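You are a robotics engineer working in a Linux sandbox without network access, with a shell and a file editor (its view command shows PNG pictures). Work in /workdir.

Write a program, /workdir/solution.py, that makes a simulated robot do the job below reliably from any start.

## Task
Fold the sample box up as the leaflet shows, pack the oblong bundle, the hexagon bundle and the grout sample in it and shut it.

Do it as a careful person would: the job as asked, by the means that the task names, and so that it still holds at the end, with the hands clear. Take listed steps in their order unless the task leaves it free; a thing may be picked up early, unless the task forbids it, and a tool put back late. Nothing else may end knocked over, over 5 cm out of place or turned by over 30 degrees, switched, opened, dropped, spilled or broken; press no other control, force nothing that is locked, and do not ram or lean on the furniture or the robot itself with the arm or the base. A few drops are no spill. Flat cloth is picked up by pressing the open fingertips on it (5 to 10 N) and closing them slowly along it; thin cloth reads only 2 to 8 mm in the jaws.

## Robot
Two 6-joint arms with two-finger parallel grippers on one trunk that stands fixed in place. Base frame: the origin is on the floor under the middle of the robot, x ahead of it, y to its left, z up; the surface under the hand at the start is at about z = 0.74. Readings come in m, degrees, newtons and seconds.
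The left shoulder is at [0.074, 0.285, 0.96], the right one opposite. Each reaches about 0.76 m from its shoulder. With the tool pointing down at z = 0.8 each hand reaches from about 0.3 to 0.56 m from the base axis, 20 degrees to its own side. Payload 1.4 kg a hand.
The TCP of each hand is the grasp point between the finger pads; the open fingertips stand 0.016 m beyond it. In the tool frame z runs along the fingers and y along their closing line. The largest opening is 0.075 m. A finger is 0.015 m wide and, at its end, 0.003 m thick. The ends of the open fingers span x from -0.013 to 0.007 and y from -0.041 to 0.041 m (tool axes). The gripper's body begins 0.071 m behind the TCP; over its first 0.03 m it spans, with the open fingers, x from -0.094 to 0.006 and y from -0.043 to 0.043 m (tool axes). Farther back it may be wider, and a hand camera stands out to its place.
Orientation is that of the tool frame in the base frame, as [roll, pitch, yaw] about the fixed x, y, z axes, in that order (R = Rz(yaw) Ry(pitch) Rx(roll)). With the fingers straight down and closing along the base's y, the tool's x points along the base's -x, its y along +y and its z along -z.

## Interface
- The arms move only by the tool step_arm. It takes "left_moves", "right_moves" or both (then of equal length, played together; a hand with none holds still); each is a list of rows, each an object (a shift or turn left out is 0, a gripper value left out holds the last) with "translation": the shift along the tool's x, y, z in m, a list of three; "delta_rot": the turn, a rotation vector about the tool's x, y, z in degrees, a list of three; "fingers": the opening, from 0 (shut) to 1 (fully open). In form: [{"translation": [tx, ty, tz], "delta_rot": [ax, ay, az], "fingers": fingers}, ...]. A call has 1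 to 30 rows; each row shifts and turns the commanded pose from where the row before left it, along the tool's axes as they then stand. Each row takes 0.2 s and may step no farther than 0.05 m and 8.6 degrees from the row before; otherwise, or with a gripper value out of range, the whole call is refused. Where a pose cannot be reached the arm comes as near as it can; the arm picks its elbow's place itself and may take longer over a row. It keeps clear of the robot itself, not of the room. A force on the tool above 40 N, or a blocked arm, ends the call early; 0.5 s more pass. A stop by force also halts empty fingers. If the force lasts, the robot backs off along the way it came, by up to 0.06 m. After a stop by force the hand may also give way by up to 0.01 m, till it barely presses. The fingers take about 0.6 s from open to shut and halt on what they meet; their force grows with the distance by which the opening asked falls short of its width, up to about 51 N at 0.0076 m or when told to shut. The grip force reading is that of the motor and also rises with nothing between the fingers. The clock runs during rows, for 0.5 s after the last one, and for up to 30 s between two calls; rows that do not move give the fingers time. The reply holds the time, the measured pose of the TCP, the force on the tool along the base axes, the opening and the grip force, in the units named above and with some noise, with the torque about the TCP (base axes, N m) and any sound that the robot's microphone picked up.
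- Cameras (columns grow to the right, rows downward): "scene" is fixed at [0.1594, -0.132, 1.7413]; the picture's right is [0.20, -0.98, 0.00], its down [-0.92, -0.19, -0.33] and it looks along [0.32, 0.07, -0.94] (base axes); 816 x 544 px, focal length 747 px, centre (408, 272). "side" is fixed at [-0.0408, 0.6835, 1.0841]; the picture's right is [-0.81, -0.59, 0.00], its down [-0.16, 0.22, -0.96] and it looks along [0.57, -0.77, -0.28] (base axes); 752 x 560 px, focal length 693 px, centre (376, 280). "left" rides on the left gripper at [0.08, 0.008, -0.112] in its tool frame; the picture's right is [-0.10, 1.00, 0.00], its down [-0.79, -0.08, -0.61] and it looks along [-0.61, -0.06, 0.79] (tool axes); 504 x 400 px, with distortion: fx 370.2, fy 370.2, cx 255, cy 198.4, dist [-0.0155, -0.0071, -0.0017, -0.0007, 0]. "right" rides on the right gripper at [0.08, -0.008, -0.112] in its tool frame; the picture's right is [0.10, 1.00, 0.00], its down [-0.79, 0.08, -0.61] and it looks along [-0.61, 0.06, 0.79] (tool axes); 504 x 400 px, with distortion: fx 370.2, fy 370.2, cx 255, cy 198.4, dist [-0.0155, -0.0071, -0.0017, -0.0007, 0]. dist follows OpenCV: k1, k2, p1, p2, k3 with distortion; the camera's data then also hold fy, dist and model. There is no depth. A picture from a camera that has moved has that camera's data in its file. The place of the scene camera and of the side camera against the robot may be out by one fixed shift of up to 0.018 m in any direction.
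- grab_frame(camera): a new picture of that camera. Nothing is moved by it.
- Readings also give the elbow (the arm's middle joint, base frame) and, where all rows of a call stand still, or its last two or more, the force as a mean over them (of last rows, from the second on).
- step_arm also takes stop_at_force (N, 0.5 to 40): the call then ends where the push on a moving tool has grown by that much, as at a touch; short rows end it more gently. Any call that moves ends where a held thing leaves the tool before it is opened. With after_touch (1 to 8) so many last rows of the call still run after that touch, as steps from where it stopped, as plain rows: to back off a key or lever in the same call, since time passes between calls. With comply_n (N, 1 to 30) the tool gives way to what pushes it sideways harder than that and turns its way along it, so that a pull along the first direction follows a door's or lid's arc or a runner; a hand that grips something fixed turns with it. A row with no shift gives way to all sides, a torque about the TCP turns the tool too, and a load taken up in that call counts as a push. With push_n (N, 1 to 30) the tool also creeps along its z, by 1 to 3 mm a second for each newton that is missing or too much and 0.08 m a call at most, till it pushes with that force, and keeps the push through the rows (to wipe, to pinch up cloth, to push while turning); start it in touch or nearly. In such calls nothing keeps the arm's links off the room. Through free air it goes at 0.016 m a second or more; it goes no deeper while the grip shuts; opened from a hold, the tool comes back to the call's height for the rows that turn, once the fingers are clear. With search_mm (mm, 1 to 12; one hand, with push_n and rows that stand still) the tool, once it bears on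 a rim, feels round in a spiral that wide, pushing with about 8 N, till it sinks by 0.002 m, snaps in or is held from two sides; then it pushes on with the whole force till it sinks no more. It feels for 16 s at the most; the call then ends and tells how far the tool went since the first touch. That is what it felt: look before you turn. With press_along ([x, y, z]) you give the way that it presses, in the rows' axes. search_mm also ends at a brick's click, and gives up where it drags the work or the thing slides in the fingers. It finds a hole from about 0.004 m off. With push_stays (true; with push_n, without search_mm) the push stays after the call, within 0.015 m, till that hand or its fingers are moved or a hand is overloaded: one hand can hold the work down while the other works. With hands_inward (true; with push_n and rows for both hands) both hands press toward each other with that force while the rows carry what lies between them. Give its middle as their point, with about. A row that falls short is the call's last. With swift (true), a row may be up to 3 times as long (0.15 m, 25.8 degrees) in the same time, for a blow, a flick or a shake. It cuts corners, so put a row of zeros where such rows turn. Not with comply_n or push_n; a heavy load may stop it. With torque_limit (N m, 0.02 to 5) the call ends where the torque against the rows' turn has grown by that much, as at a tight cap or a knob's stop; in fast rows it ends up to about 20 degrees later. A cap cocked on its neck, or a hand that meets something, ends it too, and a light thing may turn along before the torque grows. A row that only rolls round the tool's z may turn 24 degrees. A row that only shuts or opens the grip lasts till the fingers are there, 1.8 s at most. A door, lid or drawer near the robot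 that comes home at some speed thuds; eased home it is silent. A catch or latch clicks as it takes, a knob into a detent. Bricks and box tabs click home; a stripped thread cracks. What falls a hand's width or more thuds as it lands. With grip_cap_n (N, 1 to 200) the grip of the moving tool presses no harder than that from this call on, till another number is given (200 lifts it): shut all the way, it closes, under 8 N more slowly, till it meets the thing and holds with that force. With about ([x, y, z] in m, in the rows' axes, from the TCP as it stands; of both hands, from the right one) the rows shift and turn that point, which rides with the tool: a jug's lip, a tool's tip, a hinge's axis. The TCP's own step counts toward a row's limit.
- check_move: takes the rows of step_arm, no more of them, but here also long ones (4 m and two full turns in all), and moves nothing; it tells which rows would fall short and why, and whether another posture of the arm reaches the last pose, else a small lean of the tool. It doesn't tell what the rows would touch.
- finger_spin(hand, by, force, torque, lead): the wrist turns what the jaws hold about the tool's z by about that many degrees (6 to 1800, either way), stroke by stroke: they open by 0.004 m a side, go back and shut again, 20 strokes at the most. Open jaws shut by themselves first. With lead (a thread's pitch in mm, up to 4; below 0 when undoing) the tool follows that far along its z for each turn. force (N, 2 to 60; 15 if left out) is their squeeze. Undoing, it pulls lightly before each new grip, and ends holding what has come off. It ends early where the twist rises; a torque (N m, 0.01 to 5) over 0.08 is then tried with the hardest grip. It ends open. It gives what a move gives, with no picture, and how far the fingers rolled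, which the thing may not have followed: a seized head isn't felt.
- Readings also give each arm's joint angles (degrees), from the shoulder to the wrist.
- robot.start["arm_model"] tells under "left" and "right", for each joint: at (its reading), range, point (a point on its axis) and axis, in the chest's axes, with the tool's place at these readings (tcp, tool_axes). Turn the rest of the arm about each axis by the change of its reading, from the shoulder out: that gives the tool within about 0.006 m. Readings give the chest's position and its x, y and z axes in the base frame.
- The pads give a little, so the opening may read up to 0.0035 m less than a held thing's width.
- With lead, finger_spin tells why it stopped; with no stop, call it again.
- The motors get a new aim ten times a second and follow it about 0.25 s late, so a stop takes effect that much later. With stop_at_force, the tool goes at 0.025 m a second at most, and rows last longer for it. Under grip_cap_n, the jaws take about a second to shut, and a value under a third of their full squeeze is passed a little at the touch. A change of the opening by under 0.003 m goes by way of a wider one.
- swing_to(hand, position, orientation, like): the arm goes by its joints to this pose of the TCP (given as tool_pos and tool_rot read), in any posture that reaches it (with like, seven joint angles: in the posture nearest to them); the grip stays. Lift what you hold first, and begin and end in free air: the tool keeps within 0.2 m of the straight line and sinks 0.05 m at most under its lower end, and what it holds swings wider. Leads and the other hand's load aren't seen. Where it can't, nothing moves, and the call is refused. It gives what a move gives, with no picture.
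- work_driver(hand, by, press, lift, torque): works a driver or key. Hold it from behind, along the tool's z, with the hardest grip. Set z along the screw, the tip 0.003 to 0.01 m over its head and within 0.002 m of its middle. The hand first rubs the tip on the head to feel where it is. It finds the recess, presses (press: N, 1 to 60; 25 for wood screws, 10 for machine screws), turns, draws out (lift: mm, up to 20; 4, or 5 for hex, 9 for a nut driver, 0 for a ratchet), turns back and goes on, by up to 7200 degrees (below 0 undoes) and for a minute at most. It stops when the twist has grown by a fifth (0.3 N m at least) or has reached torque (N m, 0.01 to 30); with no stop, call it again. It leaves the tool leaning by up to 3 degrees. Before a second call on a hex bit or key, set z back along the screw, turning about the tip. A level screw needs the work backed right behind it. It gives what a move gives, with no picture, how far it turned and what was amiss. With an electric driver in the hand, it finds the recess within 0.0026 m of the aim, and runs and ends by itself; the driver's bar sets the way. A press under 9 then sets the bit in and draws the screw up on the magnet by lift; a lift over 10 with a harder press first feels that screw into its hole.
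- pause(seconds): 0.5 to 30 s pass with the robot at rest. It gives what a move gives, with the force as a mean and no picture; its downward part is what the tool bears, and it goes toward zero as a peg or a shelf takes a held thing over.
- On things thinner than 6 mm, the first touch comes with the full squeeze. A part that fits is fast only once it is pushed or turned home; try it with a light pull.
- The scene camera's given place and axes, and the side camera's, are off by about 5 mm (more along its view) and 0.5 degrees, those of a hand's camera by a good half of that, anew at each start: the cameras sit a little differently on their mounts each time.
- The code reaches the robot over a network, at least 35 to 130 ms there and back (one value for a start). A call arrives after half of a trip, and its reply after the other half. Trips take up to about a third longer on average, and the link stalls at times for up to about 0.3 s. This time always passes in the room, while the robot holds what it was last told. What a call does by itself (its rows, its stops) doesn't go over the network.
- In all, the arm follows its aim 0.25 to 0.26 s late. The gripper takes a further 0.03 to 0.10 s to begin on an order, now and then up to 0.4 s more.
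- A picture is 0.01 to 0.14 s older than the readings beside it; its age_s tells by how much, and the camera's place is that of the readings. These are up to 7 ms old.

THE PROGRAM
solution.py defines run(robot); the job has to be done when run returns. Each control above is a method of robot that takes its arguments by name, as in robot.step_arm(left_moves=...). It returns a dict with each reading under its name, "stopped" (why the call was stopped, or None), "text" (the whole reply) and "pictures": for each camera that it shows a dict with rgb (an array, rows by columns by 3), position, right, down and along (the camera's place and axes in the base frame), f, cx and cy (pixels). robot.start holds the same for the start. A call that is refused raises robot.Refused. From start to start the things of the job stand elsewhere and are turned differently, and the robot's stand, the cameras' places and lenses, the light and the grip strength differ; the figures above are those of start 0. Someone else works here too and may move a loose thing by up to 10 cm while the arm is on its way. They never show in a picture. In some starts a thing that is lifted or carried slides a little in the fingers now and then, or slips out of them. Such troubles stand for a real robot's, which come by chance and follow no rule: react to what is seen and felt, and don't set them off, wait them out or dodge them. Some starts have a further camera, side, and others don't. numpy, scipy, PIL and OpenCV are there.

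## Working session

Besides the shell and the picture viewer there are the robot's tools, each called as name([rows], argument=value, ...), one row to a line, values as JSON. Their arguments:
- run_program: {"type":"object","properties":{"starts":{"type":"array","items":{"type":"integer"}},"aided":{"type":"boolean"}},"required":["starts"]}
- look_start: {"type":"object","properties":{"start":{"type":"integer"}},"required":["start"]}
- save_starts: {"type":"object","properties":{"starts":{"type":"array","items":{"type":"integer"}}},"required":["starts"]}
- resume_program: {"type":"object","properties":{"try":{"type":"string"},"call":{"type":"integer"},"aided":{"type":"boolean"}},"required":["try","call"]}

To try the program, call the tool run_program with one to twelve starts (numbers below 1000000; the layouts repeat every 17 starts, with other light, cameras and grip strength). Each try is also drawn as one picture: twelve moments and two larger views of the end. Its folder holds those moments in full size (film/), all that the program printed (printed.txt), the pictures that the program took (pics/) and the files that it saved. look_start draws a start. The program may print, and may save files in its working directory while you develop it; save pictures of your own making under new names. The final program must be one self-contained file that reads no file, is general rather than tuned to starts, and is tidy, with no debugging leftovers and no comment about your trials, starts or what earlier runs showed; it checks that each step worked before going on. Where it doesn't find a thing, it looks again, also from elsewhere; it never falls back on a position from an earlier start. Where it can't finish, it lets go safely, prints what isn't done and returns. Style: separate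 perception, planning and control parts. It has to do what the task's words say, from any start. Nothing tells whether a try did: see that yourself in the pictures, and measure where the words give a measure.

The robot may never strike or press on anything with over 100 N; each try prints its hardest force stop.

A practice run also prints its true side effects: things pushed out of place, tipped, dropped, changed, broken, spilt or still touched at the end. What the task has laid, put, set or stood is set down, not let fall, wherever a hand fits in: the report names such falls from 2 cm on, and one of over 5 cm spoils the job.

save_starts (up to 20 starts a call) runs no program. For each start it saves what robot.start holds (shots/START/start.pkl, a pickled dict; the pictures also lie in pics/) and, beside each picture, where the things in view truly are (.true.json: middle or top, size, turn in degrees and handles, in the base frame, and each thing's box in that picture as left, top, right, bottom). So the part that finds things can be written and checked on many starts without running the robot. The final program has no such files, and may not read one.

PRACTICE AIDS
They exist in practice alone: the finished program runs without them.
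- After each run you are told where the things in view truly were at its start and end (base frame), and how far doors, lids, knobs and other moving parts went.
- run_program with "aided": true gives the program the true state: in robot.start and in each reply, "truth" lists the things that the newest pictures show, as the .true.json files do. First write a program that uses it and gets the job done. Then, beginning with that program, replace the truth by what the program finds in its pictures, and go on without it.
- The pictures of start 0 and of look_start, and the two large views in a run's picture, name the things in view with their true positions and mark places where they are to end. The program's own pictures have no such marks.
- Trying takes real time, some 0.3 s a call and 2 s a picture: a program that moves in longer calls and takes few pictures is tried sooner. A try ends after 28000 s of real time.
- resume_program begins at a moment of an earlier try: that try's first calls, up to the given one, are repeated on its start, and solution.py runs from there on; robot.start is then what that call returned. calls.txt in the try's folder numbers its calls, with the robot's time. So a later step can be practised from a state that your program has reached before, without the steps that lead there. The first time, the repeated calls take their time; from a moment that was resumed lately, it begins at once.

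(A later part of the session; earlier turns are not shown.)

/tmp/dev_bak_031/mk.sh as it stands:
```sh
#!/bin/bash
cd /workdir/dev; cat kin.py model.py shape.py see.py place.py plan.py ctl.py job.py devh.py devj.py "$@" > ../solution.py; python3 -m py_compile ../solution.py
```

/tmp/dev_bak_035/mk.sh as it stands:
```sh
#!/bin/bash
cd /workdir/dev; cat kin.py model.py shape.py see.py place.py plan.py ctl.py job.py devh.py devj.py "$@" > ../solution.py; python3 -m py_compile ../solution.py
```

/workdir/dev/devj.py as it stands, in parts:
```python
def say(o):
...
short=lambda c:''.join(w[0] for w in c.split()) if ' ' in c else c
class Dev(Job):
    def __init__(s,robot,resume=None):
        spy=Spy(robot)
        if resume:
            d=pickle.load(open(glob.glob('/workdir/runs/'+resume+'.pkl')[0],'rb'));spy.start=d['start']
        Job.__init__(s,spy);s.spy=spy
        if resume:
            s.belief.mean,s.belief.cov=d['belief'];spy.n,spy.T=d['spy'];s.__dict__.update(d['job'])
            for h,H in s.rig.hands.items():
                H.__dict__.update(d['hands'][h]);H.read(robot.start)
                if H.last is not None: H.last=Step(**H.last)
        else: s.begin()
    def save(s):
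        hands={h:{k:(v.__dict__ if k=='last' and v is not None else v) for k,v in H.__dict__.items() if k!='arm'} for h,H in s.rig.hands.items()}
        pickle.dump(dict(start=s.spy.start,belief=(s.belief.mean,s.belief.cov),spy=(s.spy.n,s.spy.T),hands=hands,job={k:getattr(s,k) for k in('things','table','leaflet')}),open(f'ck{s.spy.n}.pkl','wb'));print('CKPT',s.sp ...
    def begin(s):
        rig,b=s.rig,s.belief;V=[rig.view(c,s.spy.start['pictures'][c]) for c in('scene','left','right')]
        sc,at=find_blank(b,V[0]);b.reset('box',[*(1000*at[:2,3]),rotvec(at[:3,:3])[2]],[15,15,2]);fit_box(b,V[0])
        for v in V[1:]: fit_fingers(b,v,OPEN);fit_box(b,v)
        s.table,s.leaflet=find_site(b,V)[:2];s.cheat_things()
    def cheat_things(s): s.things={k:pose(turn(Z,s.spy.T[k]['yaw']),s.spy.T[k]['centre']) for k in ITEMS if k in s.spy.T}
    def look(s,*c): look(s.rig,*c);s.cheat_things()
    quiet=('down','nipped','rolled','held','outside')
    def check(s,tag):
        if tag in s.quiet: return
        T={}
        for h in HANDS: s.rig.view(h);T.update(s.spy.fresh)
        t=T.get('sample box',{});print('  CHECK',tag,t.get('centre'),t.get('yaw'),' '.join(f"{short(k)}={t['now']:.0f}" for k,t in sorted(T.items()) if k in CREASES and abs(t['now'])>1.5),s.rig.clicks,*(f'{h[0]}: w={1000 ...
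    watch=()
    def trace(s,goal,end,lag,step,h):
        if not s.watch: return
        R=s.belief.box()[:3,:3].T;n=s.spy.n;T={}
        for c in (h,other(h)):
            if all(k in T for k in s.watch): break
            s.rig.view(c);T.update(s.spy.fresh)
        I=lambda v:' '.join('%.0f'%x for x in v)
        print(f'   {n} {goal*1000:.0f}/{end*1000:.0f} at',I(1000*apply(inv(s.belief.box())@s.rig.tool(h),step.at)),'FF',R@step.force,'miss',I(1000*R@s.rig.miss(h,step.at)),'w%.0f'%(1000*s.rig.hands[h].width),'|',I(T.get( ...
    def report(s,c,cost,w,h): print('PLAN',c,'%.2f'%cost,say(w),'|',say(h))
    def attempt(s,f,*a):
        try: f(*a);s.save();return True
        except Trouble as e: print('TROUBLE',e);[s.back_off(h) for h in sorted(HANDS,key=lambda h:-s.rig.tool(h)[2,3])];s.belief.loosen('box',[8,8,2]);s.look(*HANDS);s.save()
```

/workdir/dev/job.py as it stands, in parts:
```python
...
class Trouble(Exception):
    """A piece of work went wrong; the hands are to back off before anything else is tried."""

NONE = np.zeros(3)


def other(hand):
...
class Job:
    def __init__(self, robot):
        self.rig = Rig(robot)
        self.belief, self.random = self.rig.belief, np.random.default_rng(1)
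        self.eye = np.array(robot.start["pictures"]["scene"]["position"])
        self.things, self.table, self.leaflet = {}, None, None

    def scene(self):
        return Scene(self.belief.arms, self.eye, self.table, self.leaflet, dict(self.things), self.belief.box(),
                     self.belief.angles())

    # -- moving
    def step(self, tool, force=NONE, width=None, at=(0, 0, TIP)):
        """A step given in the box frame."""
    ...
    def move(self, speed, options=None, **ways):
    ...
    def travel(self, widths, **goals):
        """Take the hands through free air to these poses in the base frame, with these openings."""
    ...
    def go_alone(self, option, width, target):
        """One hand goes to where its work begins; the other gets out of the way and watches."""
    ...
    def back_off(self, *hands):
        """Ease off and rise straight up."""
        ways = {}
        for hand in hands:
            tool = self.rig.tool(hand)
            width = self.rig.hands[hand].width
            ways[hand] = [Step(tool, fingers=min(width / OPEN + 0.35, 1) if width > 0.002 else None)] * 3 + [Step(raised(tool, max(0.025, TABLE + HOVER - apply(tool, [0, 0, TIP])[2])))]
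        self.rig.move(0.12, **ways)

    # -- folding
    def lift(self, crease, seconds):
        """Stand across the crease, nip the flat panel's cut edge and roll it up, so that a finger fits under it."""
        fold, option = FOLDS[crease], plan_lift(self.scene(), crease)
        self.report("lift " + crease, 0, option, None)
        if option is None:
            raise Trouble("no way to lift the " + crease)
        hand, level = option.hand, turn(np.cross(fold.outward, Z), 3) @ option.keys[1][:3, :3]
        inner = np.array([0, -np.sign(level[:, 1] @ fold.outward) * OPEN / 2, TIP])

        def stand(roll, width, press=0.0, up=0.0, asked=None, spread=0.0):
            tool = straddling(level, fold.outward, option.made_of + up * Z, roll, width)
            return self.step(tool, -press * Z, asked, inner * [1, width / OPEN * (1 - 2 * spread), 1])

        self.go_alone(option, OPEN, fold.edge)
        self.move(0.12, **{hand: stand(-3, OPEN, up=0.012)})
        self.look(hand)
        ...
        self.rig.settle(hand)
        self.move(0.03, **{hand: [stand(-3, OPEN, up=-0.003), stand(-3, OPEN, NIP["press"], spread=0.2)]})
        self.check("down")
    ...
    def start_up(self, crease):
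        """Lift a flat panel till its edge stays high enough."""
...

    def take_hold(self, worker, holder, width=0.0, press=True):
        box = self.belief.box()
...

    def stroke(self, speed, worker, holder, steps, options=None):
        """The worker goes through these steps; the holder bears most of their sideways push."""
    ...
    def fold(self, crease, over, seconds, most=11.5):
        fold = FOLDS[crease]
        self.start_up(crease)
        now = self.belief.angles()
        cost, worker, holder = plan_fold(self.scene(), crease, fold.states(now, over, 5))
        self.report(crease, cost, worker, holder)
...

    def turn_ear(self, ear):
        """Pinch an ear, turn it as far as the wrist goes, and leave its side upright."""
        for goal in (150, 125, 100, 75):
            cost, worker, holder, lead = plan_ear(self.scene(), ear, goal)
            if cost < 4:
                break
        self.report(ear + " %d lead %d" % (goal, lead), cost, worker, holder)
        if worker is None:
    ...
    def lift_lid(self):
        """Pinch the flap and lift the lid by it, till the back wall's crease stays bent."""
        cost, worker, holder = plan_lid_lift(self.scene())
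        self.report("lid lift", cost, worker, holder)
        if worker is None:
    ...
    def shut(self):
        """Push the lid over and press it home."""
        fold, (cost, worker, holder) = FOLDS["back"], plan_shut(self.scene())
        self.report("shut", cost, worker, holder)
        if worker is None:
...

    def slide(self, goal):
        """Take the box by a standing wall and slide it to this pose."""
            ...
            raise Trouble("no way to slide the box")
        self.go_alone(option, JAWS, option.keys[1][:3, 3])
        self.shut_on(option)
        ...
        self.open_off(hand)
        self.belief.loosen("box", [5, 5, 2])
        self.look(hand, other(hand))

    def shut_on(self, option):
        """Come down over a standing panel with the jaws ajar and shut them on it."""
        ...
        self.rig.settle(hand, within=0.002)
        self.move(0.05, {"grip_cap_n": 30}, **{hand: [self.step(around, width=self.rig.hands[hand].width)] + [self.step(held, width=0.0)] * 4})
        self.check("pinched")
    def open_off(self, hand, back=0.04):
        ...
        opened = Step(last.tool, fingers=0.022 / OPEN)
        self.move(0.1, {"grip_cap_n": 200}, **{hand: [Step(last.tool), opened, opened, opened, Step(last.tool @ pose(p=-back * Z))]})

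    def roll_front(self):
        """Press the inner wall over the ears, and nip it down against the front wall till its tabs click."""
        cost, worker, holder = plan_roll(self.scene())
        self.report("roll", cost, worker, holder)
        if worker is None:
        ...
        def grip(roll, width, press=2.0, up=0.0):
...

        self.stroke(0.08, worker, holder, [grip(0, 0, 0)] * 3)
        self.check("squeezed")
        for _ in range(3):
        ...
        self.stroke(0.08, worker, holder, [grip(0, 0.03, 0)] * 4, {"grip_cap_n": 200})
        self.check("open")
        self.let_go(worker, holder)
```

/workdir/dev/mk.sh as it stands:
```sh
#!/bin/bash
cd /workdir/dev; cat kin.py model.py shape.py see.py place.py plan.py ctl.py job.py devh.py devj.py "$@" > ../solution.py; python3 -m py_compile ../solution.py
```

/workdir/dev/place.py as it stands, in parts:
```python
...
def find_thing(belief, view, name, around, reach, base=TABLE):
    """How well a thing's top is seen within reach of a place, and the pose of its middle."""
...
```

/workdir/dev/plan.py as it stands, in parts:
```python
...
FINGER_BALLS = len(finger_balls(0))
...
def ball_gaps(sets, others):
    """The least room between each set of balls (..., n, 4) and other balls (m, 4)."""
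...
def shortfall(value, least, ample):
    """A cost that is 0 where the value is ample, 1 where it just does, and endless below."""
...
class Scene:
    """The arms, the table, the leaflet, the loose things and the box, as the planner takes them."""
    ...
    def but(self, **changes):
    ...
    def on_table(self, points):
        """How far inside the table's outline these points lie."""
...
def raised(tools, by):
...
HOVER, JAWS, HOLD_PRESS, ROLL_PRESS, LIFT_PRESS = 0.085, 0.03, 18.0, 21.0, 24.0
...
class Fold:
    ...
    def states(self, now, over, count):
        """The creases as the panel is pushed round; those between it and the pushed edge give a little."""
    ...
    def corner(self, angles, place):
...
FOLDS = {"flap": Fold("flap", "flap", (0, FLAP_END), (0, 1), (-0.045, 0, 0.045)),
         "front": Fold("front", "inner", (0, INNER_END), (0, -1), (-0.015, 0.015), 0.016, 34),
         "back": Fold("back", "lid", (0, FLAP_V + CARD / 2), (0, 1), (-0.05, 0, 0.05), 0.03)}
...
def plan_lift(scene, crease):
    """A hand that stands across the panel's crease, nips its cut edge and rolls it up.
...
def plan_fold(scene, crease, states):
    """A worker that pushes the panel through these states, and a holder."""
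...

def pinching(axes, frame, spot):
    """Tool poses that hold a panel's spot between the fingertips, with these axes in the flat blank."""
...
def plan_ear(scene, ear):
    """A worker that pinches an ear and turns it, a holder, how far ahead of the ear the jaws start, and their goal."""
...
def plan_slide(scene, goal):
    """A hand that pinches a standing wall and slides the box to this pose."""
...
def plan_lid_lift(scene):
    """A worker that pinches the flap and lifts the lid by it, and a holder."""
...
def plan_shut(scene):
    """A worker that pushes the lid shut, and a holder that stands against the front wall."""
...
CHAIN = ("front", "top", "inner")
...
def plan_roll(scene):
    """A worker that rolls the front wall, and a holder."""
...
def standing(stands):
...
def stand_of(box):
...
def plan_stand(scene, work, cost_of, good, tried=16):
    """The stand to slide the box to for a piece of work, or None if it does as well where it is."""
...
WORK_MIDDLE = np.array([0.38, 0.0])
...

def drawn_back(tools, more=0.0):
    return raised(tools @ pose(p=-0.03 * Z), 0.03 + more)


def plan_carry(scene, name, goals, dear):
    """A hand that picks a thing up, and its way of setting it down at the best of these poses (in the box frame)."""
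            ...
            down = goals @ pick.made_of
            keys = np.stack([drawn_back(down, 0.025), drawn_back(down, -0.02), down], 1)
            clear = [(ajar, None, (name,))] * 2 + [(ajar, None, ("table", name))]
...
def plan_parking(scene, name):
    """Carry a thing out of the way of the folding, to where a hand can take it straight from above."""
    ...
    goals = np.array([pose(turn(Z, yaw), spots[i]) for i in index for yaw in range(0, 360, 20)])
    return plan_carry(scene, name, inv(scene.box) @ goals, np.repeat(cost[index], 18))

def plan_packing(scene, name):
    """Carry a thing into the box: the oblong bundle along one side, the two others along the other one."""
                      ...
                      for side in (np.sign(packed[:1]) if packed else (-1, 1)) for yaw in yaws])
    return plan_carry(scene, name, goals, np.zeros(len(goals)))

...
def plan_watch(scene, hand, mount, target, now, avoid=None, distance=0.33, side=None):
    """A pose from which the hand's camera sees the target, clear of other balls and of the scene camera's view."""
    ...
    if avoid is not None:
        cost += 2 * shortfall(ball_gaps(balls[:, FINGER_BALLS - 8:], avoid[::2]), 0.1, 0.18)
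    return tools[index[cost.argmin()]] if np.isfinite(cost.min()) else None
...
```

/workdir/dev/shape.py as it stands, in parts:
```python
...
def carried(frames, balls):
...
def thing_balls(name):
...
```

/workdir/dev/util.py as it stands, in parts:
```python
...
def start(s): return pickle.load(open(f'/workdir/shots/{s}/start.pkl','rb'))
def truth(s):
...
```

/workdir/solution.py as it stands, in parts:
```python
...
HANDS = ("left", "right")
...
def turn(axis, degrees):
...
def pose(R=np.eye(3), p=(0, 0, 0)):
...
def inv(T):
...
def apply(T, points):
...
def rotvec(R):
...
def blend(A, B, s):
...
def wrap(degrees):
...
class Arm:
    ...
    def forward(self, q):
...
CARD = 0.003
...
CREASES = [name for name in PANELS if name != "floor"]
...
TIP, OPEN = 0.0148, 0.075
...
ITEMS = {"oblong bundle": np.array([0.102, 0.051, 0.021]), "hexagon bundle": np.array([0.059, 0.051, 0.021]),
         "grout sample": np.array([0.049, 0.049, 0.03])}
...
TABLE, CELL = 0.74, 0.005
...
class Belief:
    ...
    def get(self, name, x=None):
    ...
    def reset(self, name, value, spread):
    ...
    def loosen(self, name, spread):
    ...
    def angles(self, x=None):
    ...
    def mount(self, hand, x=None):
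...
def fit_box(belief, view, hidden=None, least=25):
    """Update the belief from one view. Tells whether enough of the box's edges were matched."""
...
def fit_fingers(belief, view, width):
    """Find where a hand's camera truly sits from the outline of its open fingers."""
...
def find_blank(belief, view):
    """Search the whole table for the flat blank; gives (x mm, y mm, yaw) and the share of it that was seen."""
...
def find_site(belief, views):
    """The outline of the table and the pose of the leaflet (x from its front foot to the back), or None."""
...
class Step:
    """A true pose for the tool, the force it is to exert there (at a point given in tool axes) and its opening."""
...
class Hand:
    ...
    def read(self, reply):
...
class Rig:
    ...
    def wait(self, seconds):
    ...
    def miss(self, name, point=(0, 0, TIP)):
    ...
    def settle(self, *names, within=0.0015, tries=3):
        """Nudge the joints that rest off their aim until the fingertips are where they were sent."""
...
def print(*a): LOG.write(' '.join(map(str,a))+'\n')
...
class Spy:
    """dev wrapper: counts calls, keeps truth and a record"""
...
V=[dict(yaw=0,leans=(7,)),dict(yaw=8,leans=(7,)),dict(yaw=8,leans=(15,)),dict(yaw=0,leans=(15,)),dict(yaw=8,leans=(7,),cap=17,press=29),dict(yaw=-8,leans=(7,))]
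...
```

```bash
cd /workdir; cat /tmp/s1.txt | tail -1; python3 - <<'E'
s=open('dev/plan.py').read()
def rep(a,b,n=1):
    global s
    assert s.count(a)>=1,a
    s=s.replace(a,b) if n==0 else s.replace(a,b,n)
rep('''def drawn_back(tools, more=0.0):
    return raised(tools @ pose(p=-0.03 * Z), 0.03 + more)


def plan_carry(scene, name, goals, dear):''','''def drawn_back(tools):
    return raised(tools @ pose(p=-0.03 * Z), 0.025)


def plan_carry(scene, name, goals, dear, height):''')
rep("keys = np.stack([drawn_back(down, 0.025), drawn_back(down, -0.02), down], 1)","keys = np.stack([raised(down, height), raised(down, 0.03), down], 1)")
rep("np.repeat(cost[index], 18))","np.repeat(cost[index], 18), 0.045)")
rep("return plan_carry(scene, name, goals, np.zeros(len(goals)))","return plan_carry(scene, name, goals, np.zeros(len(goals)), 0.075)")
rep('''def pinching(''','''def is_flat(angles, crease):
    """Whether a panel's edge lies too low for a finger to get under it."""
    return FOLDS[crease].corner(angles, 0.0)[2] < 0.0115


def folding_cost(scene, crease, over):
    lift = plan_lift(scene, crease)[0] if is_flat(scene.angles, crease) else 0.0
    lifted = {**scene.angles, crease: max(scene.angles[crease], 14)}
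    return lift + plan_fold(scene, crease, FOLDS[crease].states(lifted, over, 5))[0] if np.isfinite(lift) else lift


def pinching(''')
open('dev/plan.py','w').write(s)

s=open('dev/job.py').read()
rep('''NONE = np.zeros(3)
''','''class Failure(Exception):
    """The job can't be finished."""


NONE = np.zeros(3)
''')
rep('''        self.things, self.table, self.leaflet = {}, None, None

    def scene(self):
        return Scene(self.belief.arms, self.eye, self.table, self.leaflet, dict(self.things), self.belief.box(),
                     self.belief.angles())
''','''        self.things, self.packed, self.loads, self.gripping = {}, {}, {}, set()
        self.table, self.leaflet, self.whim = None, None, 0

    def scene(self):
        box = self.belief.box()
        things = {**self.things, **{name: box @ frame for name, frame in self.packed.items()}}
        scene = Scene(self.belief.arms, self.eye, self.table, self.leaflet, things, box, self.belief.angles(), self.whim)
        return scene.but(loads=dict(self.loads))

    def ensure(self, what, done, act, tries=4):
        """Do a piece of work until it is seen to be done, going another way after each try that failed."""
        for self.whim in range(tries):
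            try:
                if done():
                    return
                act()
            except Trouble as trouble:
                print("%s: %s" % (what, trouble))
                self.recover()
        if not done():
            raise Failure(what)

    def recover(self):
        for hand in sorted(HANDS, key=lambda h: -self.rig.tool(h)[2, 3]):
            if self.rig.tool(hand)[2, 3] < TABLE + 0.2:
                self.back_off(hand)
        self.belief.loosen("box", [8, 8, 2])
        self.look(*HANDS)

    # -- looking

    def spot(self, view, name, around=None, reach=0.45, base=TABLE):
        """Find a thing in a view, near a place or anywhere; tells whether it was seen."""
        score, frame = find_thing(self.belief, view, name, np.array([0.5, -0.1, 0]) if around is None else around, reach, base)
        others = [np.linalg.norm((frame - known)[:2, 3]) for k, known in self.things.items() if k != name]
        self.trace_thing(view, name, score, frame)
        if score < 0.68 or min(others, default=1) < 0.04 or self.scene().on_table(frame[:3, 3]) < -0.01:
            return False
        if name in self.things:
            turned = rotvec(frame[:3, :3] @ self.things[name][:3, :3].T)[2]
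            frame[:3, :3] = turn(Z, 0 if name == "grout sample" else wrap(2 * turned) / 2) @ self.things[name][:3, :3]
        self.things[name] = frame
        return True

    def search(self, *names):
        """Look for things from above and, if need be, with a hand's camera from one place after another."""
        for target in (None, (0.45, -0.25), (0.35, -0.12), (0.58, -0.15), (0.4, -0.42), (0.55, 0.05), (0.35, 0.2)):
            missing = [name for name in names if name not in self.things and name not in self.packed]
            if not missing:
                return
            hand = "right" if target is None or target[1] < 0.1 else "left"
            if target is not None:
                balls = self.scene().balls(other(hand), self.rig.tool(other(hand))[None], OPEN)[0]
                watch = plan_watch(self.scene(), hand, self.belief.mount(hand), np.array([*target, TABLE]), self.rig.tool(hand), balls)
                if watch is None:
                    continue
                self.travel({hand: OPEN}, **{hand: watch})
            for view in map(self.rig.view, (hand, "scene")):
                missing = [name for name in missing if not self.spot(view, name)]
        if missing:
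            raise Trouble("the " + missing[0] + " is not to be seen")
''')
rep('''            tool = self.rig.tool(hand)
            width = self.rig.hands[hand].width
            ways[hand] = [Step(tool, fingers=min(width / OPEN + 0.35, 1) if width > 0.002 else None)] * 3 + [Step(raised(tool, max(0.025, TABLE + HOVER - apply(tool, [0, 0, TIP])[2])))]
        self.rig.move(0.12, **ways)
''','''            tool, width = self.rig.tool(hand), self.rig.hands[hand].width
            eased = Step(tool, fingers=min(width / OPEN + 0.3, 1) if hand in self.gripping else None)
            ways[hand] = [eased] * 3 + [Step(raised(tool, max(0.025, TABLE + HOVER - apply(tool, [0, 0, TIP])[2])))]
        self.gripping -= set(hands)
        self.rig.move(0.12, {"grip_cap_n": 200}, **ways)
''')
rep('''        fold, option = FOLDS[crease], plan_lift(self.scene(), crease)
        self.report("lift " + crease, 0, option, None)
''','''        fold, (cost, option) = FOLDS[crease], plan_lift(self.scene(), crease)
        self.report("lift " + crease, cost, option, None)
''')
a=s.index('''        self.move(0.03, **{hand: [stand(-3, OPEN, up=-0.003)''');b=s.index('''    def take_hold''')
s=s[:a]+'''        press = 27
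        self.move(0.03, **{hand: [stand(-3, OPEN, up=-0.003), stand(-3, OPEN, press, spread=0.2)]})
        self.gripping.add(hand)
        self.move(0.03, {"grip_cap_n": 16}, **{hand: [stand(-3, 0.069, press, asked=0.048, spread=0.2)] * 6})
        self.move(0.1, **{hand: stand(fold.roll, 0.066, press)})
        self.check("rolled")
        if self.rig.hands[hand].width > 0.056:
            self.rig.wait(seconds)
        self.move(0.1, {"grip_cap_n": 200}, **{hand: [stand(fold.roll, 0.066, 10, asked=OPEN), stand(fold.roll, OPEN),
                                                       stand(10, OPEN, up=0.07)]})
        self.gripping.discard(hand)
        self.belief.loosen("box", [4, 4, 1])
        self.look(hand, other(hand))

'''+s[b:]
rep('''        self.start_up(crease)
        now = self.belief.angles()
''','''        self.arrange(crease, lambda scene: folding_cost(scene, crease, over), 2.0)
        for _ in range(3):
            if is_flat(self.belief.angles(), crease):
                self.lift(crease, 3)
                self.whim += is_flat(self.belief.angles(), crease)
        now = self.belief.angles()
        if is_flat(now, crease):
            raise Trouble("its edge did not come up")
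''')
rep('''        for goal in (150, 125, 100, 75):
            cost, worker, holder, lead = plan_ear(self.scene(), ear, goal)
            if cost < 4:
                break
''','''        self.arrange(ear, lambda scene: plan_ear(scene, ear)[0], 1.5)
        cost, worker, holder, lead, goal = plan_ear(self.scene(), ear)
''')
rep('''        cost, worker, holder = plan_lid_lift(self.scene())
''','''        self.arrange("lid", lambda scene: plan_lid_lift(scene)[0], 1.6)
        cost, worker, holder = plan_lid_lift(self.scene())
''')
rep('''        fold, (cost, worker, holder) = FOLDS["back"], plan_shut(self.scene())
''','''        self.arrange("shut", lambda scene: plan_shut(scene)[0], 1.2)
        fold, (cost, worker, holder) = FOLDS["back"], plan_shut(self.scene())
''')
rep('''        cost, worker, holder = plan_roll(self.scene())
''','''        self.arrange("roll", lambda scene: plan_roll(scene)[0], 1.0)
        cost, worker, holder = plan_roll(self.scene())
''')
rep('''        self.stroke(0.08, worker, holder, [grip(0, 0, 0)] * 3)
''','''        self.gripping.add(worker.hand)
        self.stroke(0.08, worker, holder, [grip(0, 0, 0)] * 3)
''')
rep('''        self.check("open")
''','''        self.gripping.discard(worker.hand)
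        self.check("open")
''')
a=s.index('''    def slide(self''');b=s.index('''        self.go_alone(option, JAWS''')
s=s[:a]+'''    def arrange(self, work, cost_of, good):
        """Slide the box to where this piece of work can be done, unless it can be done where it stands."""
        for _ in range(2):
            stand = plan_stand(self.scene(), work, cost_of, good)
            if stand is None:
                return
            goal = standing(stand)[0]
            for _ in range(3):
                if self.slide(goal) == 1:
                    break
            good += 1.5

    def slide(self, far_goal):
        """Take the box by a standing wall and slide it toward this pose; tells what share of the way one grip served for."""
        for share in (1, 0.6, 0.35):
            goal = blend(self.belief.box(), far_goal, share)
            cost, option = plan_slide(self.scene(), goal)
            if option is not None:
                break
        else:
            raise Trouble("no way to slide the box")
        self.report("slide %s %s" % (stand_of(goal) * [100, 100, 1], share), cost, option, None)
'''+s[b:]
rep('''        self.belief.loosen("box", [5, 5, 2])
        self.look(hand, other(hand))
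''','''        self.belief.loosen("box", [5, 5, 2])
        self.look(hand, other(hand))
        return share
''')
rep('''        self.move(0.05, {"grip_cap_n": 30}, **{hand: [self.step(around, width''','''        self.gripping.add(hand)
        self.move(0.05, {"grip_cap_n": 30}, **{hand: [self.step(around, width''')
rep('''Step(last.tool @ pose(p=-back * Z))]})
''','''Step(last.tool @ pose(p=-back * Z))]})
        self.gripping.discard(hand)
''')
s+='''
    # -- the loose things

    def carry(self, name, plan):
        """Pick a thing up and set it down as planned."""
        cost, pick, put = plan
        self.report("carry " + name, cost, None, None)
        if pick is None:
            raise Trouble("no way to carry it")
        hand, planned, size = pick.hand, self.things[name], ITEMS[name][1]
        pick.balls = np.vstack([pick.balls, put.balls])
        self.go_alone(pick, OPEN, NONE)
        if not self.spot(self.rig.view(hand), name, planned[:3, 3], 0.06):
            del self.things[name]
            raise Trouble("it is not where it was")
        change = inv(planned) @ self.things[name]
        if np.linalg.norm(change[:2, 3]) > 0.022 or abs(rotvec(change[:3, :3])[2]) > 15:
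            raise Trouble("it has been moved")
        tool = self.things.pop(name) @ pick.made_of
        self.move(0.12, **{hand: [drawn_back(tool), blend(drawn_back(tool), tool, 0.6)]})
        self.move(0.05, **{hand: tool})
        self.rig.settle(hand, within=0.002)
        self.gripping.add(hand)
        self.move(0.1, {"grip_cap_n": 200}, **{hand: [Step(tool, fingers=0.0)] * 5})
        self.check("taken")
        self.move(0.1, **{hand: drawn_back(tool)})
        self.feel_thing(hand, size)
        self.loads[hand] = carried(inv(pick.made_of)[None], thing_balls(name))[0]
        try:
            self.travel({}, **{hand: self.belief.box() @ put.keys[0]})
        finally:
            del self.loads[hand]
        self.feel_thing(hand, size)
        self.look(hand, other(hand))
        self.move(0.1, **{hand: self.step(put.keys[0])})
        self.rig.settle(hand, within=0.002)
        self.move(0.06, **{hand: self.step(raised(put.keys[2], 0.012))})
        self.rig.settle(hand, within=0.002)
        down = self.step(put.keys[2], -3 * Z)
        self.move(0.03, **{hand: [self.step(raised(put.keys[2], -0.002)), down]})
        self.check("put")
        ajar = Step(down.tool, fingers=(size + 0.01) / OPEN)
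        self.move(0.08, **{hand: [ajar] * 4 + [self.step(raised(put.keys[2], HOVER))]})
        self.gripping.discard(hand)
        self.things[name] = self.belief.box() @ put.made_of
        return hand

    def feel_thing(self, hand, size):
        if abs(self.rig.hands[hand].width - size + 0.001) > 0.0045:
            raise Trouble("it is not between the fingers")

    def in_the_way(self, name):
        return np.linalg.norm(self.things[name][:2, 3] - WORK_MIDDLE) < 0.35

    def clear_room(self):
        """Move the things that lie where the box is to be folded."""
        parked = set()

        def park():
            self.search(*ITEMS)
            plans = {name: plan_parking(self.scene(), name) for name in ITEMS if name not in parked and self.in_the_way(name)}
            name = min(plans, key=lambda name: plans[name][0], default=None)
            if name is None or plans[name][1] is None:
                parked.update(ITEMS)
            else:
                self.carry(name, plans[name])
                parked.add(name)

        self.ensure("moving the samples aside", lambda: len(parked) == len(ITEMS), park, 9)

    def pack(self, name):
        self.search(name)
        plan = plan_packing(self.scene(), name)
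        if plan[0] > 2.5:
            self.carry(name, plan_parking(self.scene(), name))
            self.arrange("pack", lambda scene: plan_packing(scene, name)[0], 1.5)
            plan = plan_packing(self.scene(), name)
        hand = self.carry(name, plan)
        self.spot(self.rig.view(hand), name, self.things[name][:3, 3], 0.04, TABLE + CARD)
        self.packed[name] = inv(self.belief.box()) @ self.things.pop(name)

    # -- the whole job

    def do_all(self):
        angle, sides = self.belief.angle, ("near", "far")
        self.clear_room()
        for side in sorted(sides, key=lambda side: folding_cost(self.scene(), side, 162)):
            self.ensure("the %s side" % side, lambda: angle(side) > 83.5, lambda: self.fold(side, 162, 10, 18), 5)
        for ear in [side + end for end in (" front ear", " back ear") for side in sides]:
            self.ensure("the " + ear, lambda: angle(ear) > 72, lambda: self.turn_ear(ear))
        self.ensure("the front wall", lambda: angle("front") > 25, lambda: self.fold("front", 72, 0))
        self.ensure("the inner wall", lambda: sum(map(angle, CHAIN)) > 255, self.roll_front, 3)
        for wing in ("far wing", "near wing"):
            self.ensure("the " + wing, lambda: angle(wing) > 88, lambda: self.fold(wing, 162, 8, 14))
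        self.ensure("the flap", lambda: angle("flap") > 96, lambda: self.fold("flap", 172, 8, 16))
        self.ensure("the back wall", lambda: angle("back") > 8, self.lift_lid)
        self.ensure("the back wall", lambda: angle("back") > 38, lambda: self.fold("back", 92, 8))
        for name in ITEMS:
            self.ensure("packing the " + name, lambda: name in self.packed, lambda: self.pack(name), 5)
        self.ensure("shutting the lid", lambda: angle("back") > 84 and angle("lid") > 84, self.shut, 2)
'''
open('dev/job.py','w').write(s)

s=open('dev/devj.py').read()
a=s.index("class Dev");
s=s[:a]+'''class Dev(Job):
    def __init__(s,robot):
        spy=Spy(robot);Job.__init__(s,spy);s.spy=spy;s.begin()
    def begin(s):
        rig,b=s.rig,s.belief;V=[rig.view(c,s.spy.start['pictures'][c]) for c in('scene','left','right')]
        sc,at=find_blank(b,V[0]);b.reset('box',stand_of(at)*[1000,1000,1],[15,15,2]);fit_box(b,V[0])
        for v in V[1:]: fit_fingers(b,v,OPEN);fit_box(b,v)
        s.table,s.leaflet=find_site(b,V)[:2]
    def look(s,*c): look(s.rig,*c)
    def trace_thing(s,v,n,q,F):
        t=s.spy.fresh.get(n);print('  SPOT',v.name,n[0],'%.2f'%q,(1000*F[:2,3]).round(),t and ((1000*(F[:2,3]-t['centre'][:2])).round(),round(wrap(2*(rotvec(F[:3,:3])[2]-t['yaw']))/2)))
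    quiet=('down','nipped','held','outside')
    def check(s,tag):
        if tag in s.quiet: return
        T={}
        if tag not in('rolled','pinched','taken','back','capped'):
            for h in HANDS: s.rig.view(h);T.update(s.spy.fresh)
        print('  CHECK',s.spy.n,tag,' '.join(f"{short(k)}={t['now']:.0f}" for k,t in sorted(T.items()) if k in CREASES and abs(t['now']-s.belief.angle(k))>2),s.rig.clicks,*(f'{h[0]}: w={1000*s.rig.hands[h].width:.1f} miss={(1000*s.belief.box()[:3,:3].T@s.rig.miss(h)).round()}' for h in HANDS if s.rig.hands[h].last and s.rig.tool(h)[2,3]<TABLE+.1))
    watch=()
    def trace(s,goal,end,lag,step,h):
        if not s.watch: return
        R=s.belief.box()[:3,:3].T;n=s.spy.n;T={}
        for c in (h,other(h)):
            if all(k in T for k in s.watch): break
            s.rig.view(c);T.update(s.spy.fresh)
        I=lambda v:' '.join('%.0f'%x for x in v)
        print(f'   {n} {goal*1000:.0f}/{end*1000:.0f} at',I(1000*apply(inv(s.belief.box())@s.rig.tool(h),step.at)),'FF',R@step.force,'miss',I(1000*R@s.rig.miss(h,step.at)),'w%.0f'%(1000*s.rig.hands[h].width),'|',I(T.get(k,{}).get('now',np.nan) for k in s.watch))
    def report(s,c,cost,w,h): print('PLAN',s.spy.n,c,'%.2f'%cost,say(w),'|',say(h))
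    def ensure(s,what,*a):
        s.watch=('back','lid','flap','near wing','far wing') if 'shut' in what else ()
        try: Job.ensure(s,what,*a)
        finally:
            s.look('scene');print('DONE',what,s.spy.n,'t=%d'%s.spy.r['time_s'],' '.join('%s=%d'%(short(k),v) for k,v in s.belief.angles().items() if abs(v)>2))
def run(robot):
    j=Dev(robot)
    try: j.do_all()
    except Failure as e: print('FAILURE',e)
'''
open('dev/devj.py','w').write(s)
E
dev/mk.sh; cat > dev/fake.py <<'E'
# dry run of solution.py with an ideal robot (no contacts, no pictures): finds crashes
import sys,os;os.makedirs('/tmp/dry',exist_ok=True);os.chdir('/tmp/dry');sys.path.insert(0,'/workdir/dev')
from util import start,truth
exec(open('/workdir/solution.py').read())
S=int(sys.argv[1])
class Fake:
    class Refused(Exception):pass
    def __init__(s):
        s.start=start(S);s.r={k:v for k,v in s.start.items() if k!='pictures'};s.r.update(text='',stopped=None,pictures={})
        s.T={h:pose(Rot.from_euler('xyz',s.r[h+'_tool_rot'],degrees=True).as_matrix(),s.r[h+'_tool_pos']) for h in HANDS}
    def step_arm(s,**kw):
        for h in HANDS:
            for r in kw.get(h+'_moves',[]):
                assert np.linalg.norm(r['translation'])<=.05 and np.linalg.norm(r['delta_rot'])<=8.6
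                s.T[h]=s.T[h]@pose(Rot.from_rotvec(r['delta_rot'],degrees=True).as_matrix(),r['translation']);s.r[h+'_width']=max(r['fingers']*OPEN,s.min)
            H=J.rig.hands[h];T=H.arm.forward(H.aimed)
            s.r[h+'_tool_pos']=T[:3,3];s.r[h+'_tool_rot']=Rot.from_matrix(T[:3,:3]).as_euler('xyz',degrees=True)
        s.r['time_s']+=.5+.2*len(kw.get('left_moves') or kw.get('right_moves'));return s.r
    min=0
    def check_move(s,**kw): return dict(text='ok')
    def pause(s,seconds): s.r['time_s']+=seconds;return s.r
    def grab_frame(s,camera): return dict(text='',pictures=s.start['pictures'])
class D(Dev):
    def look(s,*c):pass
    def check(s,t):pass
    def trace(s,*a):pass
    def spot(s,v,n,*a):
        if n not in s.things: t=truth(S)[n];s.things[n]=pose(turn(Z,t['yaw']),t['centre'])
        return True
    def feel_thing(s,*a):pass
    def set(s,**k):
        for a,v in k.items(): s.belief.reset(a,v,.3)
    def lift(s,c,t): Dev.lift(s,c,t);s.set(**({c:16} if c!='front' else dict(top=6,inner=9)))
    def fold(s,c,o,*a): Dev.fold(s,c,o,*a);s.set(**{c:{'near':87,'far':87,'front':33,'back':48}.get(c,100)})
    def turn_ear(s,c): Dev.turn_ear(s,c);s.set(**{c:85})
    def roll_front(s): Dev.roll_front(s);s.set(front=90,top=81,inner=98)
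    def lift_lid(s): Dev.lift_lid(s);s.set(back=16,lid=2)
    def shut(s): Dev.shut(s);s.set(back=90,lid=90)
J=D(Fake())
try: J.do_all()
except Failure as e: print('FAILURE',e)
E
export OMP_NUM_THREADS=1 OPENBLAS_NUM_THREADS=1; time python3 dev/fake.py 0; grep -v PLAN /tmp/dry/log.txt | cut -c1-60
```

```text
10 68s park g 0.4 ('r', 0, 51, -37); park h 0.6 ('r', 0, 39, -37); park o 1.6 ('r', 0, 51, -25); near inf; far 0.9@37,2,40; nfe 0.7; ffe 1.0@35,-1,10; nbe 1.7; fbe 1.3; front 2.5@39,2,-10; roll 0.8; fw 1.9@41,-4,20; nw 1.7@43,-7,0; flap 0.7; lid 1.1@39,-1,0; back 2.1; pack o 0.1; pack h 1.0; pack g 0.1; shut 0.9
  >> 1 ['']
  >> 2 ['']
  >> 4 ['']
  >> 5 ['']
  >> 6 ['']
  >> 7 ['']
  >> 8 ['']
  >> 9 ['']
  >> 11 ['']
  >> 12 ['']
  >> 13 ['']
  >> 14 ['']
  >> 15 ['']
  >> 17 ['']
  >> 18 ['']
  >> 19 ['']
  >> 20 ['']
  >> 21 ['']
  >> 22 ['']
  >> 24 ['']
  >> 25 ['']
  >> 26 ['']
  >> 27 ['']
  >> 28 ['']
DONE moving the samples aside 28 t=37 
  >> 30 ['']
  >> 31 ['']
  >> 32 ['']
  >> 33 ['']
  >> 34 ['']
  >> 35 ['']
  >> 36 ['']
  >> 37 ['']
  >> 39 ['']
  >> 40 ['']
  >> 41 ['']
  >> 42 ['']
  >> 43 ['']
  >> 44 ['']
  >> 45 ['']
  >> 46 ['']
  >> 47 ['']
  >> 48 ['']
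  >> 49 ['']
  >> 50 ['']
  >> 51 ['']
  >> 52 ['']
  >> 53 ['']
  >> 54 ['']
  >> 55 ['']
  >> 56 ['']
  >> 57 ['']
  >> 58 ['']
  >> 59 ['']
  >> 60 ['']
  >> 61 ['']
  >> 62 ['']
  >> 63 ['']
  >> 64 ['']
  >> 65 ['']
DONE the near side 65 t=92 near=87
  >> 67 ['']
  >> 68 ['']
  >> 69 ['']
  >> 70 ['']
  >> 71 ['']
  >> 72 ['']
  >> 73 ['']
  >> 75 ['']
  >> 76 ['']
  >> 77 ['']
  >> 78 ['']
  >> 79 ['']
  >> 80 ['']
  >> 81 ['']
  >> 82 ['']
  >> 83 ['']
  >> 84 ['']
  >> 85 ['']
  >> 86 ['']
  >> 87 ['']
  >> 88 ['']
  >> 89 ['']
  >> 90 ['']
  >> 91 ['']
  >> 92 ['']
  >> 93 ['']
  >> 94 ['']
  >> 95 ['']
  >> 96 ['']
  >> 97 ['']
  >> 98 ['']
  >> 99 ['']
  >> 100 ['']
  >> 101 ['']
DONE the far side 101 t=145 near=87 far=87
  >> 103 ['']
  >> 104 ['']
  >> 105 ['']
  >> 106 ['']
  >> 107 ['']
  >> 108 ['']
  >> 109 ['']
  >> 110 ['']
  >> 111 ['']
  >> 112 ['']
  >> 113 ['']
DONE the near front ear 113 t=168 near=87 nfe=85 far=87
  >> 115 ['']
  >> 116 ['']
  >> 117 ['']
  >> 118 ['']
  >> 119 ['']
  >> 121 ['']
  >> 122 ['']
  >> 123 ['']
  >> 124 ['']
  >> 125 ['']
  >> 126 ['']
  >> 127 ['']
  >> 128 ['']
  >> 129 ['']
  >> 130 ['']
  >> 131 ['']
DONE the far front ear 131 t=203 near=87 nfe=85 far=87 ffe=8
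  >> 133 ['']
  >> 134 ['']
  >> 135 ['']
  >> 136 ['']
  >> 137 ['']
  >> 138 ['']
  >> 139 ['']
  >> 140 ['']
  >> 141 ['']
  >> 142 ['']
  >> 143 ['']
DONE the near back ear 143 t=226 near=87 nfe=85 nbe=85 far=8
  >> 145 ['']
  >> 146 ['']
  >> 147 ['']
  >> 148 ['']
  >> 149 ['']
  >> 150 ['']
  >> 151 ['']
  >> 152 ['']
  >> 153 ['']
  >> 154 ['']
  >> 155 ['']
DONE the far back ear 155 t=252 near=87 nfe=85 nbe=85 far=87
the front wall: no place for the idle hand
  >> 156 ['']
  >> 157 ['']
  >> 159 ['']
  >> 160 ['']
  >> 161 ['']
  >> 162 ['']
  >> 163 ['']
  >> 165 ['']
  >> 166 ['']
  >> 167 ['']
  >> 168 ['']
  >> 169 ['']
  >> 170 ['']
  >> 171 ['']
  >> 173 ['']
  >> 174 ['']
  >> 175 ['']
  >> 176 ['']
  >> 177 ['']
  >> 178 ['']
  >> 179 ['']
  >> 180 ['']
  >> 181 ['']
  >> 182 ['']
  >> 183 ['']
  >> 184 ['']
  >> 185 ['']
  >> 186 ['']
  >> 187 ['']
  >> 188 ['']
  >> 189 ['']
  >> 190 ['']
  >> 191 ['']
  >> 192 ['']
  >> 193 ['']
  >> 194 ['']
DONE the front wall 194 t=304 front=33 top=6 inner=9 near=87
  >> 196 ['']
  >> 197 ['']
  >> 198 ['']
  >> 199 ['']
  >> 200 ['']
  >> 201 ['']
  >> 202 ['']
  >> 203 ['']
  >> 204 ['']
  >> 205 ['']
  >> 206 ['']
  >> 207 ['']
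  >> 208 ['']
  >> 209 ['']
  >> 210 ['']
  >> 211 ['']
  >> 212 ['']
  >> 213 ['']
  >> 214 ['']
  >> 215 ['']
  >> 216 ['']
  >> 217 ['']
  >> 218 ['']
  >> 219 ['']
  >> 220 ['']
  >> 221 ['']
  >> 222 ['']
  >> 223 ['']
  >> 224 ['']
  >> 225 ['']
  >> 226 ['']
  >> 227 ['']
  >> 228 ['']
  >> 229 ['']
  >> 230 ['']
  >> 231 ['']
  >> 232 ['']
  >> 233 ['']
  >> 234 ['']
  >> 235 ['']
DONE the inner wall 235 t=353 front=90 top=81 inner=98 near=
  >> 237 ['']
  >> 238 ['']
  >> 239 ['']
  >> 240 ['']
  >> 241 ['']
  >> 242 ['']
  >> 243 ['']
  >> 245 ['']
  >> 246 ['']
  >> 247 ['']
  >> 248 ['']
  >> 249 ['']
  >> 250 ['']
  >> 251 ['']
  >> 252 ['']
  >> 253 ['']
  >> 254 ['']
  >> 255 ['']
  >> 256 ['']
  >> 257 ['']
  >> 258 ['']
  >> 259 ['']
  >> 260 ['']
  >> 261 ['']
  >> 262 ['']
  >> 263 ['']
  >> 264 ['']
  >> 265 ['']
  >> 266 ['']
  >> 267 ['']
  >> 268 ['']
  >> 269 ['']
  >> 270 ['']
DONE the far wing 270 t=413 front=90 top=81 inner=98 near=87
  >> 272 ['']
  >> 273 ['']
  >> 274 ['']
  >> 275 ['']
  >> 276 ['']
  >> 277 ['']
  >> 278 ['']
  >> 280 ['']
  >> 281 ['']
  >> 282 ['']
  >> 283 ['']
  >> 284 ['']
  >> 285 ['']
  >> 286 ['']
  >> 288 ['']
  >> 289 ['']
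  >> 290 ['']
  >> 291 ['']
  >> 292 ['']
  >> 293 ['']
  >> 294 ['']
  >> 295 ['']
  >> 296 ['']
  >> 297 ['']
  >> 298 ['']
  >> 299 ['']
  >> 300 ['']
  >> 301 ['']
  >> 302 ['']
  >> 303 ['']
  >> 304 ['']
  >> 305 ['']
  >> 306 ['']
  >> 307 ['']
  >> 308 ['']
  >> 309 ['']
  >> 310 ['']
  >> 311 ['']
  >> 312 ['']
  >> 313 ['']
  >> 314 ['']
DONE the near wing 314 t=496 front=90 top=81 inner=98 near=8
  >> 316 ['']
  >> 317 ['']
  >> 318 ['']
  >> 319 ['']
  >> 320 ['']
  >> 321 ['']
  >> 322 ['']
  >> 323 ['']
  >> 325 ['']
  >> 326 ['']
  >> 327 ['']
  >> 328 ['']
  >> 329 ['']
  >> 330 ['']
  >> 331 ['']
  >> 332 ['']
  >> 333 ['']
  >> 334 ['']
  >> 335 ['']
  >> 336 ['']
  >> 337 ['']
  >> 338 ['']
  >> 339 ['']
  >> 340 ['']
  >> 341 ['']
  >> 342 ['']
  >> 343 ['']
  >> 344 ['']
  >> 345 ['']
  >> 346 ['']
  >> 347 ['']
  >> 348 ['']
  >> 349 ['']
DONE the flap 349 t=552 front=90 top=81 inner=98 flap=100 ne
  >> 351 ['']
  >> 352 ['']
  >> 353 ['']
  >> 354 ['']
  >> 355 ['']
  >> 356 ['']
  >> 357 ['']
  >> 358 ['']
  >> 359 ['']
  >> 360 ['']
  >> 361 ['']
DONE the back wall 361 t=574 front=90 top=81 inner=98 back=1
  >> 363 ['']
  >> 364 ['']
  >> 365 ['']
  >> 366 ['']
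  >> 367 ['']
  >> 368 ['']
  >> 370 ['']
  >> 371 ['']
  >> 372 ['']
  >> 373 ['']
  >> 374 ['']
  >> 375 ['']
  >> 376 ['']
  >> 377 ['']
  >> 378 ['']
  >> 379 ['']
  >> 380 ['']
  >> 381 ['']
  >> 382 ['']
  >> 383 ['']
  >> 384 ['']
  >> 385 ['']
  >> 386 ['']
  >> 387 ['']
  >> 388 ['']
  >> 389 ['']
  >> 390 ['']
  >> 391 ['']
  >> 392 ['']
  >> 393 ['']
  >> 394 ['']
  >> 395 ['']
  >> 396 ['']
  >> 397 ['']
  >> 398 ['']
  >> 399 ['']
  >> 400 ['']
  >> 401 ['']
  >> 402 ['']
  >> 403 ['']
  >> 404 ['']
  >> 405 ['']
DONE the back wall 405 t=638 front=90 top=81 inner=98 back=4
  >> 407 ['']
  >> 408 ['']
  >> 409 ['']
  >> 410 ['']
  >> 411 ['']
  >> 412 ['']
  >> 414 ['']
  >> 415 ['']
  >> 416 ['']
  >> 417 ['']
  >> 418 ['']
  >> 419 ['']
DONE packing the oblong bundle 419 t=658 front=90 top=81 inn
  >> 421 ['']
  >> 422 ['']
  >> 423 ['']
  >> 424 ['']
  >> 425 ['']
  >> 426 ['']
  >> 427 ['']
  >> 429 ['']
  >> 430 ['']
  >> 431 ['']
  >> 432 ['']
  >> 433 ['']
  >> 434 ['']
DONE packing the hexagon bundle 434 t=680 front=90 top=81 in
  >> 436 ['']
  >> 437 ['']
  >> 438 ['']
  >> 439 ['']
  >> 440 ['']
  >> 441 ['']
  >> 443 ['']
  >> 444 ['']
  >> 445 ['']
  >> 446 ['']
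  >> 447 ['']
  >> 448 ['']
DONE packing the grout sample 448 t=701 front=90 top=81 inne
  >> 450 ['']
  >> 451 ['']
  >> 452 ['']
  >> 453 ['']
  >> 454 ['']
  >> 455 ['']
  >> 456 ['']
  >> 457 ['']
  >> 458 ['']
  >> 459 ['']
  >> 460 ['']
  >> 461 ['']
  >> 462 ['']
  >> 463 ['']
  >> 464 ['']
  >> 465 ['']
  >> 466 ['']
  >> 467 ['']
  >> 468 ['']
  >> 469 ['']
  >> 470 ['']
  >> 471 ['']
  >> 472 ['']
  >> 473 ['']
  >> 474 ['']
  >> 475 ['']
  >> 476 ['']
  >> 477 ['']
  >> 478 ['']
  >> 479 ['']
  >> 480 ['']
  >> 481 ['']
  >> 482 ['']
  >> 483 ['']
DONE shutting the lid 483 t=746 front=90 top=81 inner=98 bac
real	1m47.868s
user	1m45.170s
sys	0m1.103s
```

```bash
cd /workdir; python3 - <<'E'
s=open('dev/plan.py').read()
a="cost += 2 * shortfall(ball_gaps(balls[:, FINGER_BALLS - 8:], avoid[::2]), 0.1, 0.18)"
assert a in s
s=s.replace(a,"cost += 6 * shortfall(ball_gaps(balls[:, FINGER_BALLS - 8:], avoid[::2]), 0.04, 0.18)")
open('dev/plan.py','w').write(s)
s=open('dev/fake.py').read().replace("text='',stopped","text='time_s: 0',stopped").replace("dict(text='ok')","dict(text='time_s: 0')").replace("dict(text='',pictures","dict(text='time_s: 0',pictures")
open('dev/fake.py','w').write(s)
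E
dev/mk.sh
```

```text
(no output)
```

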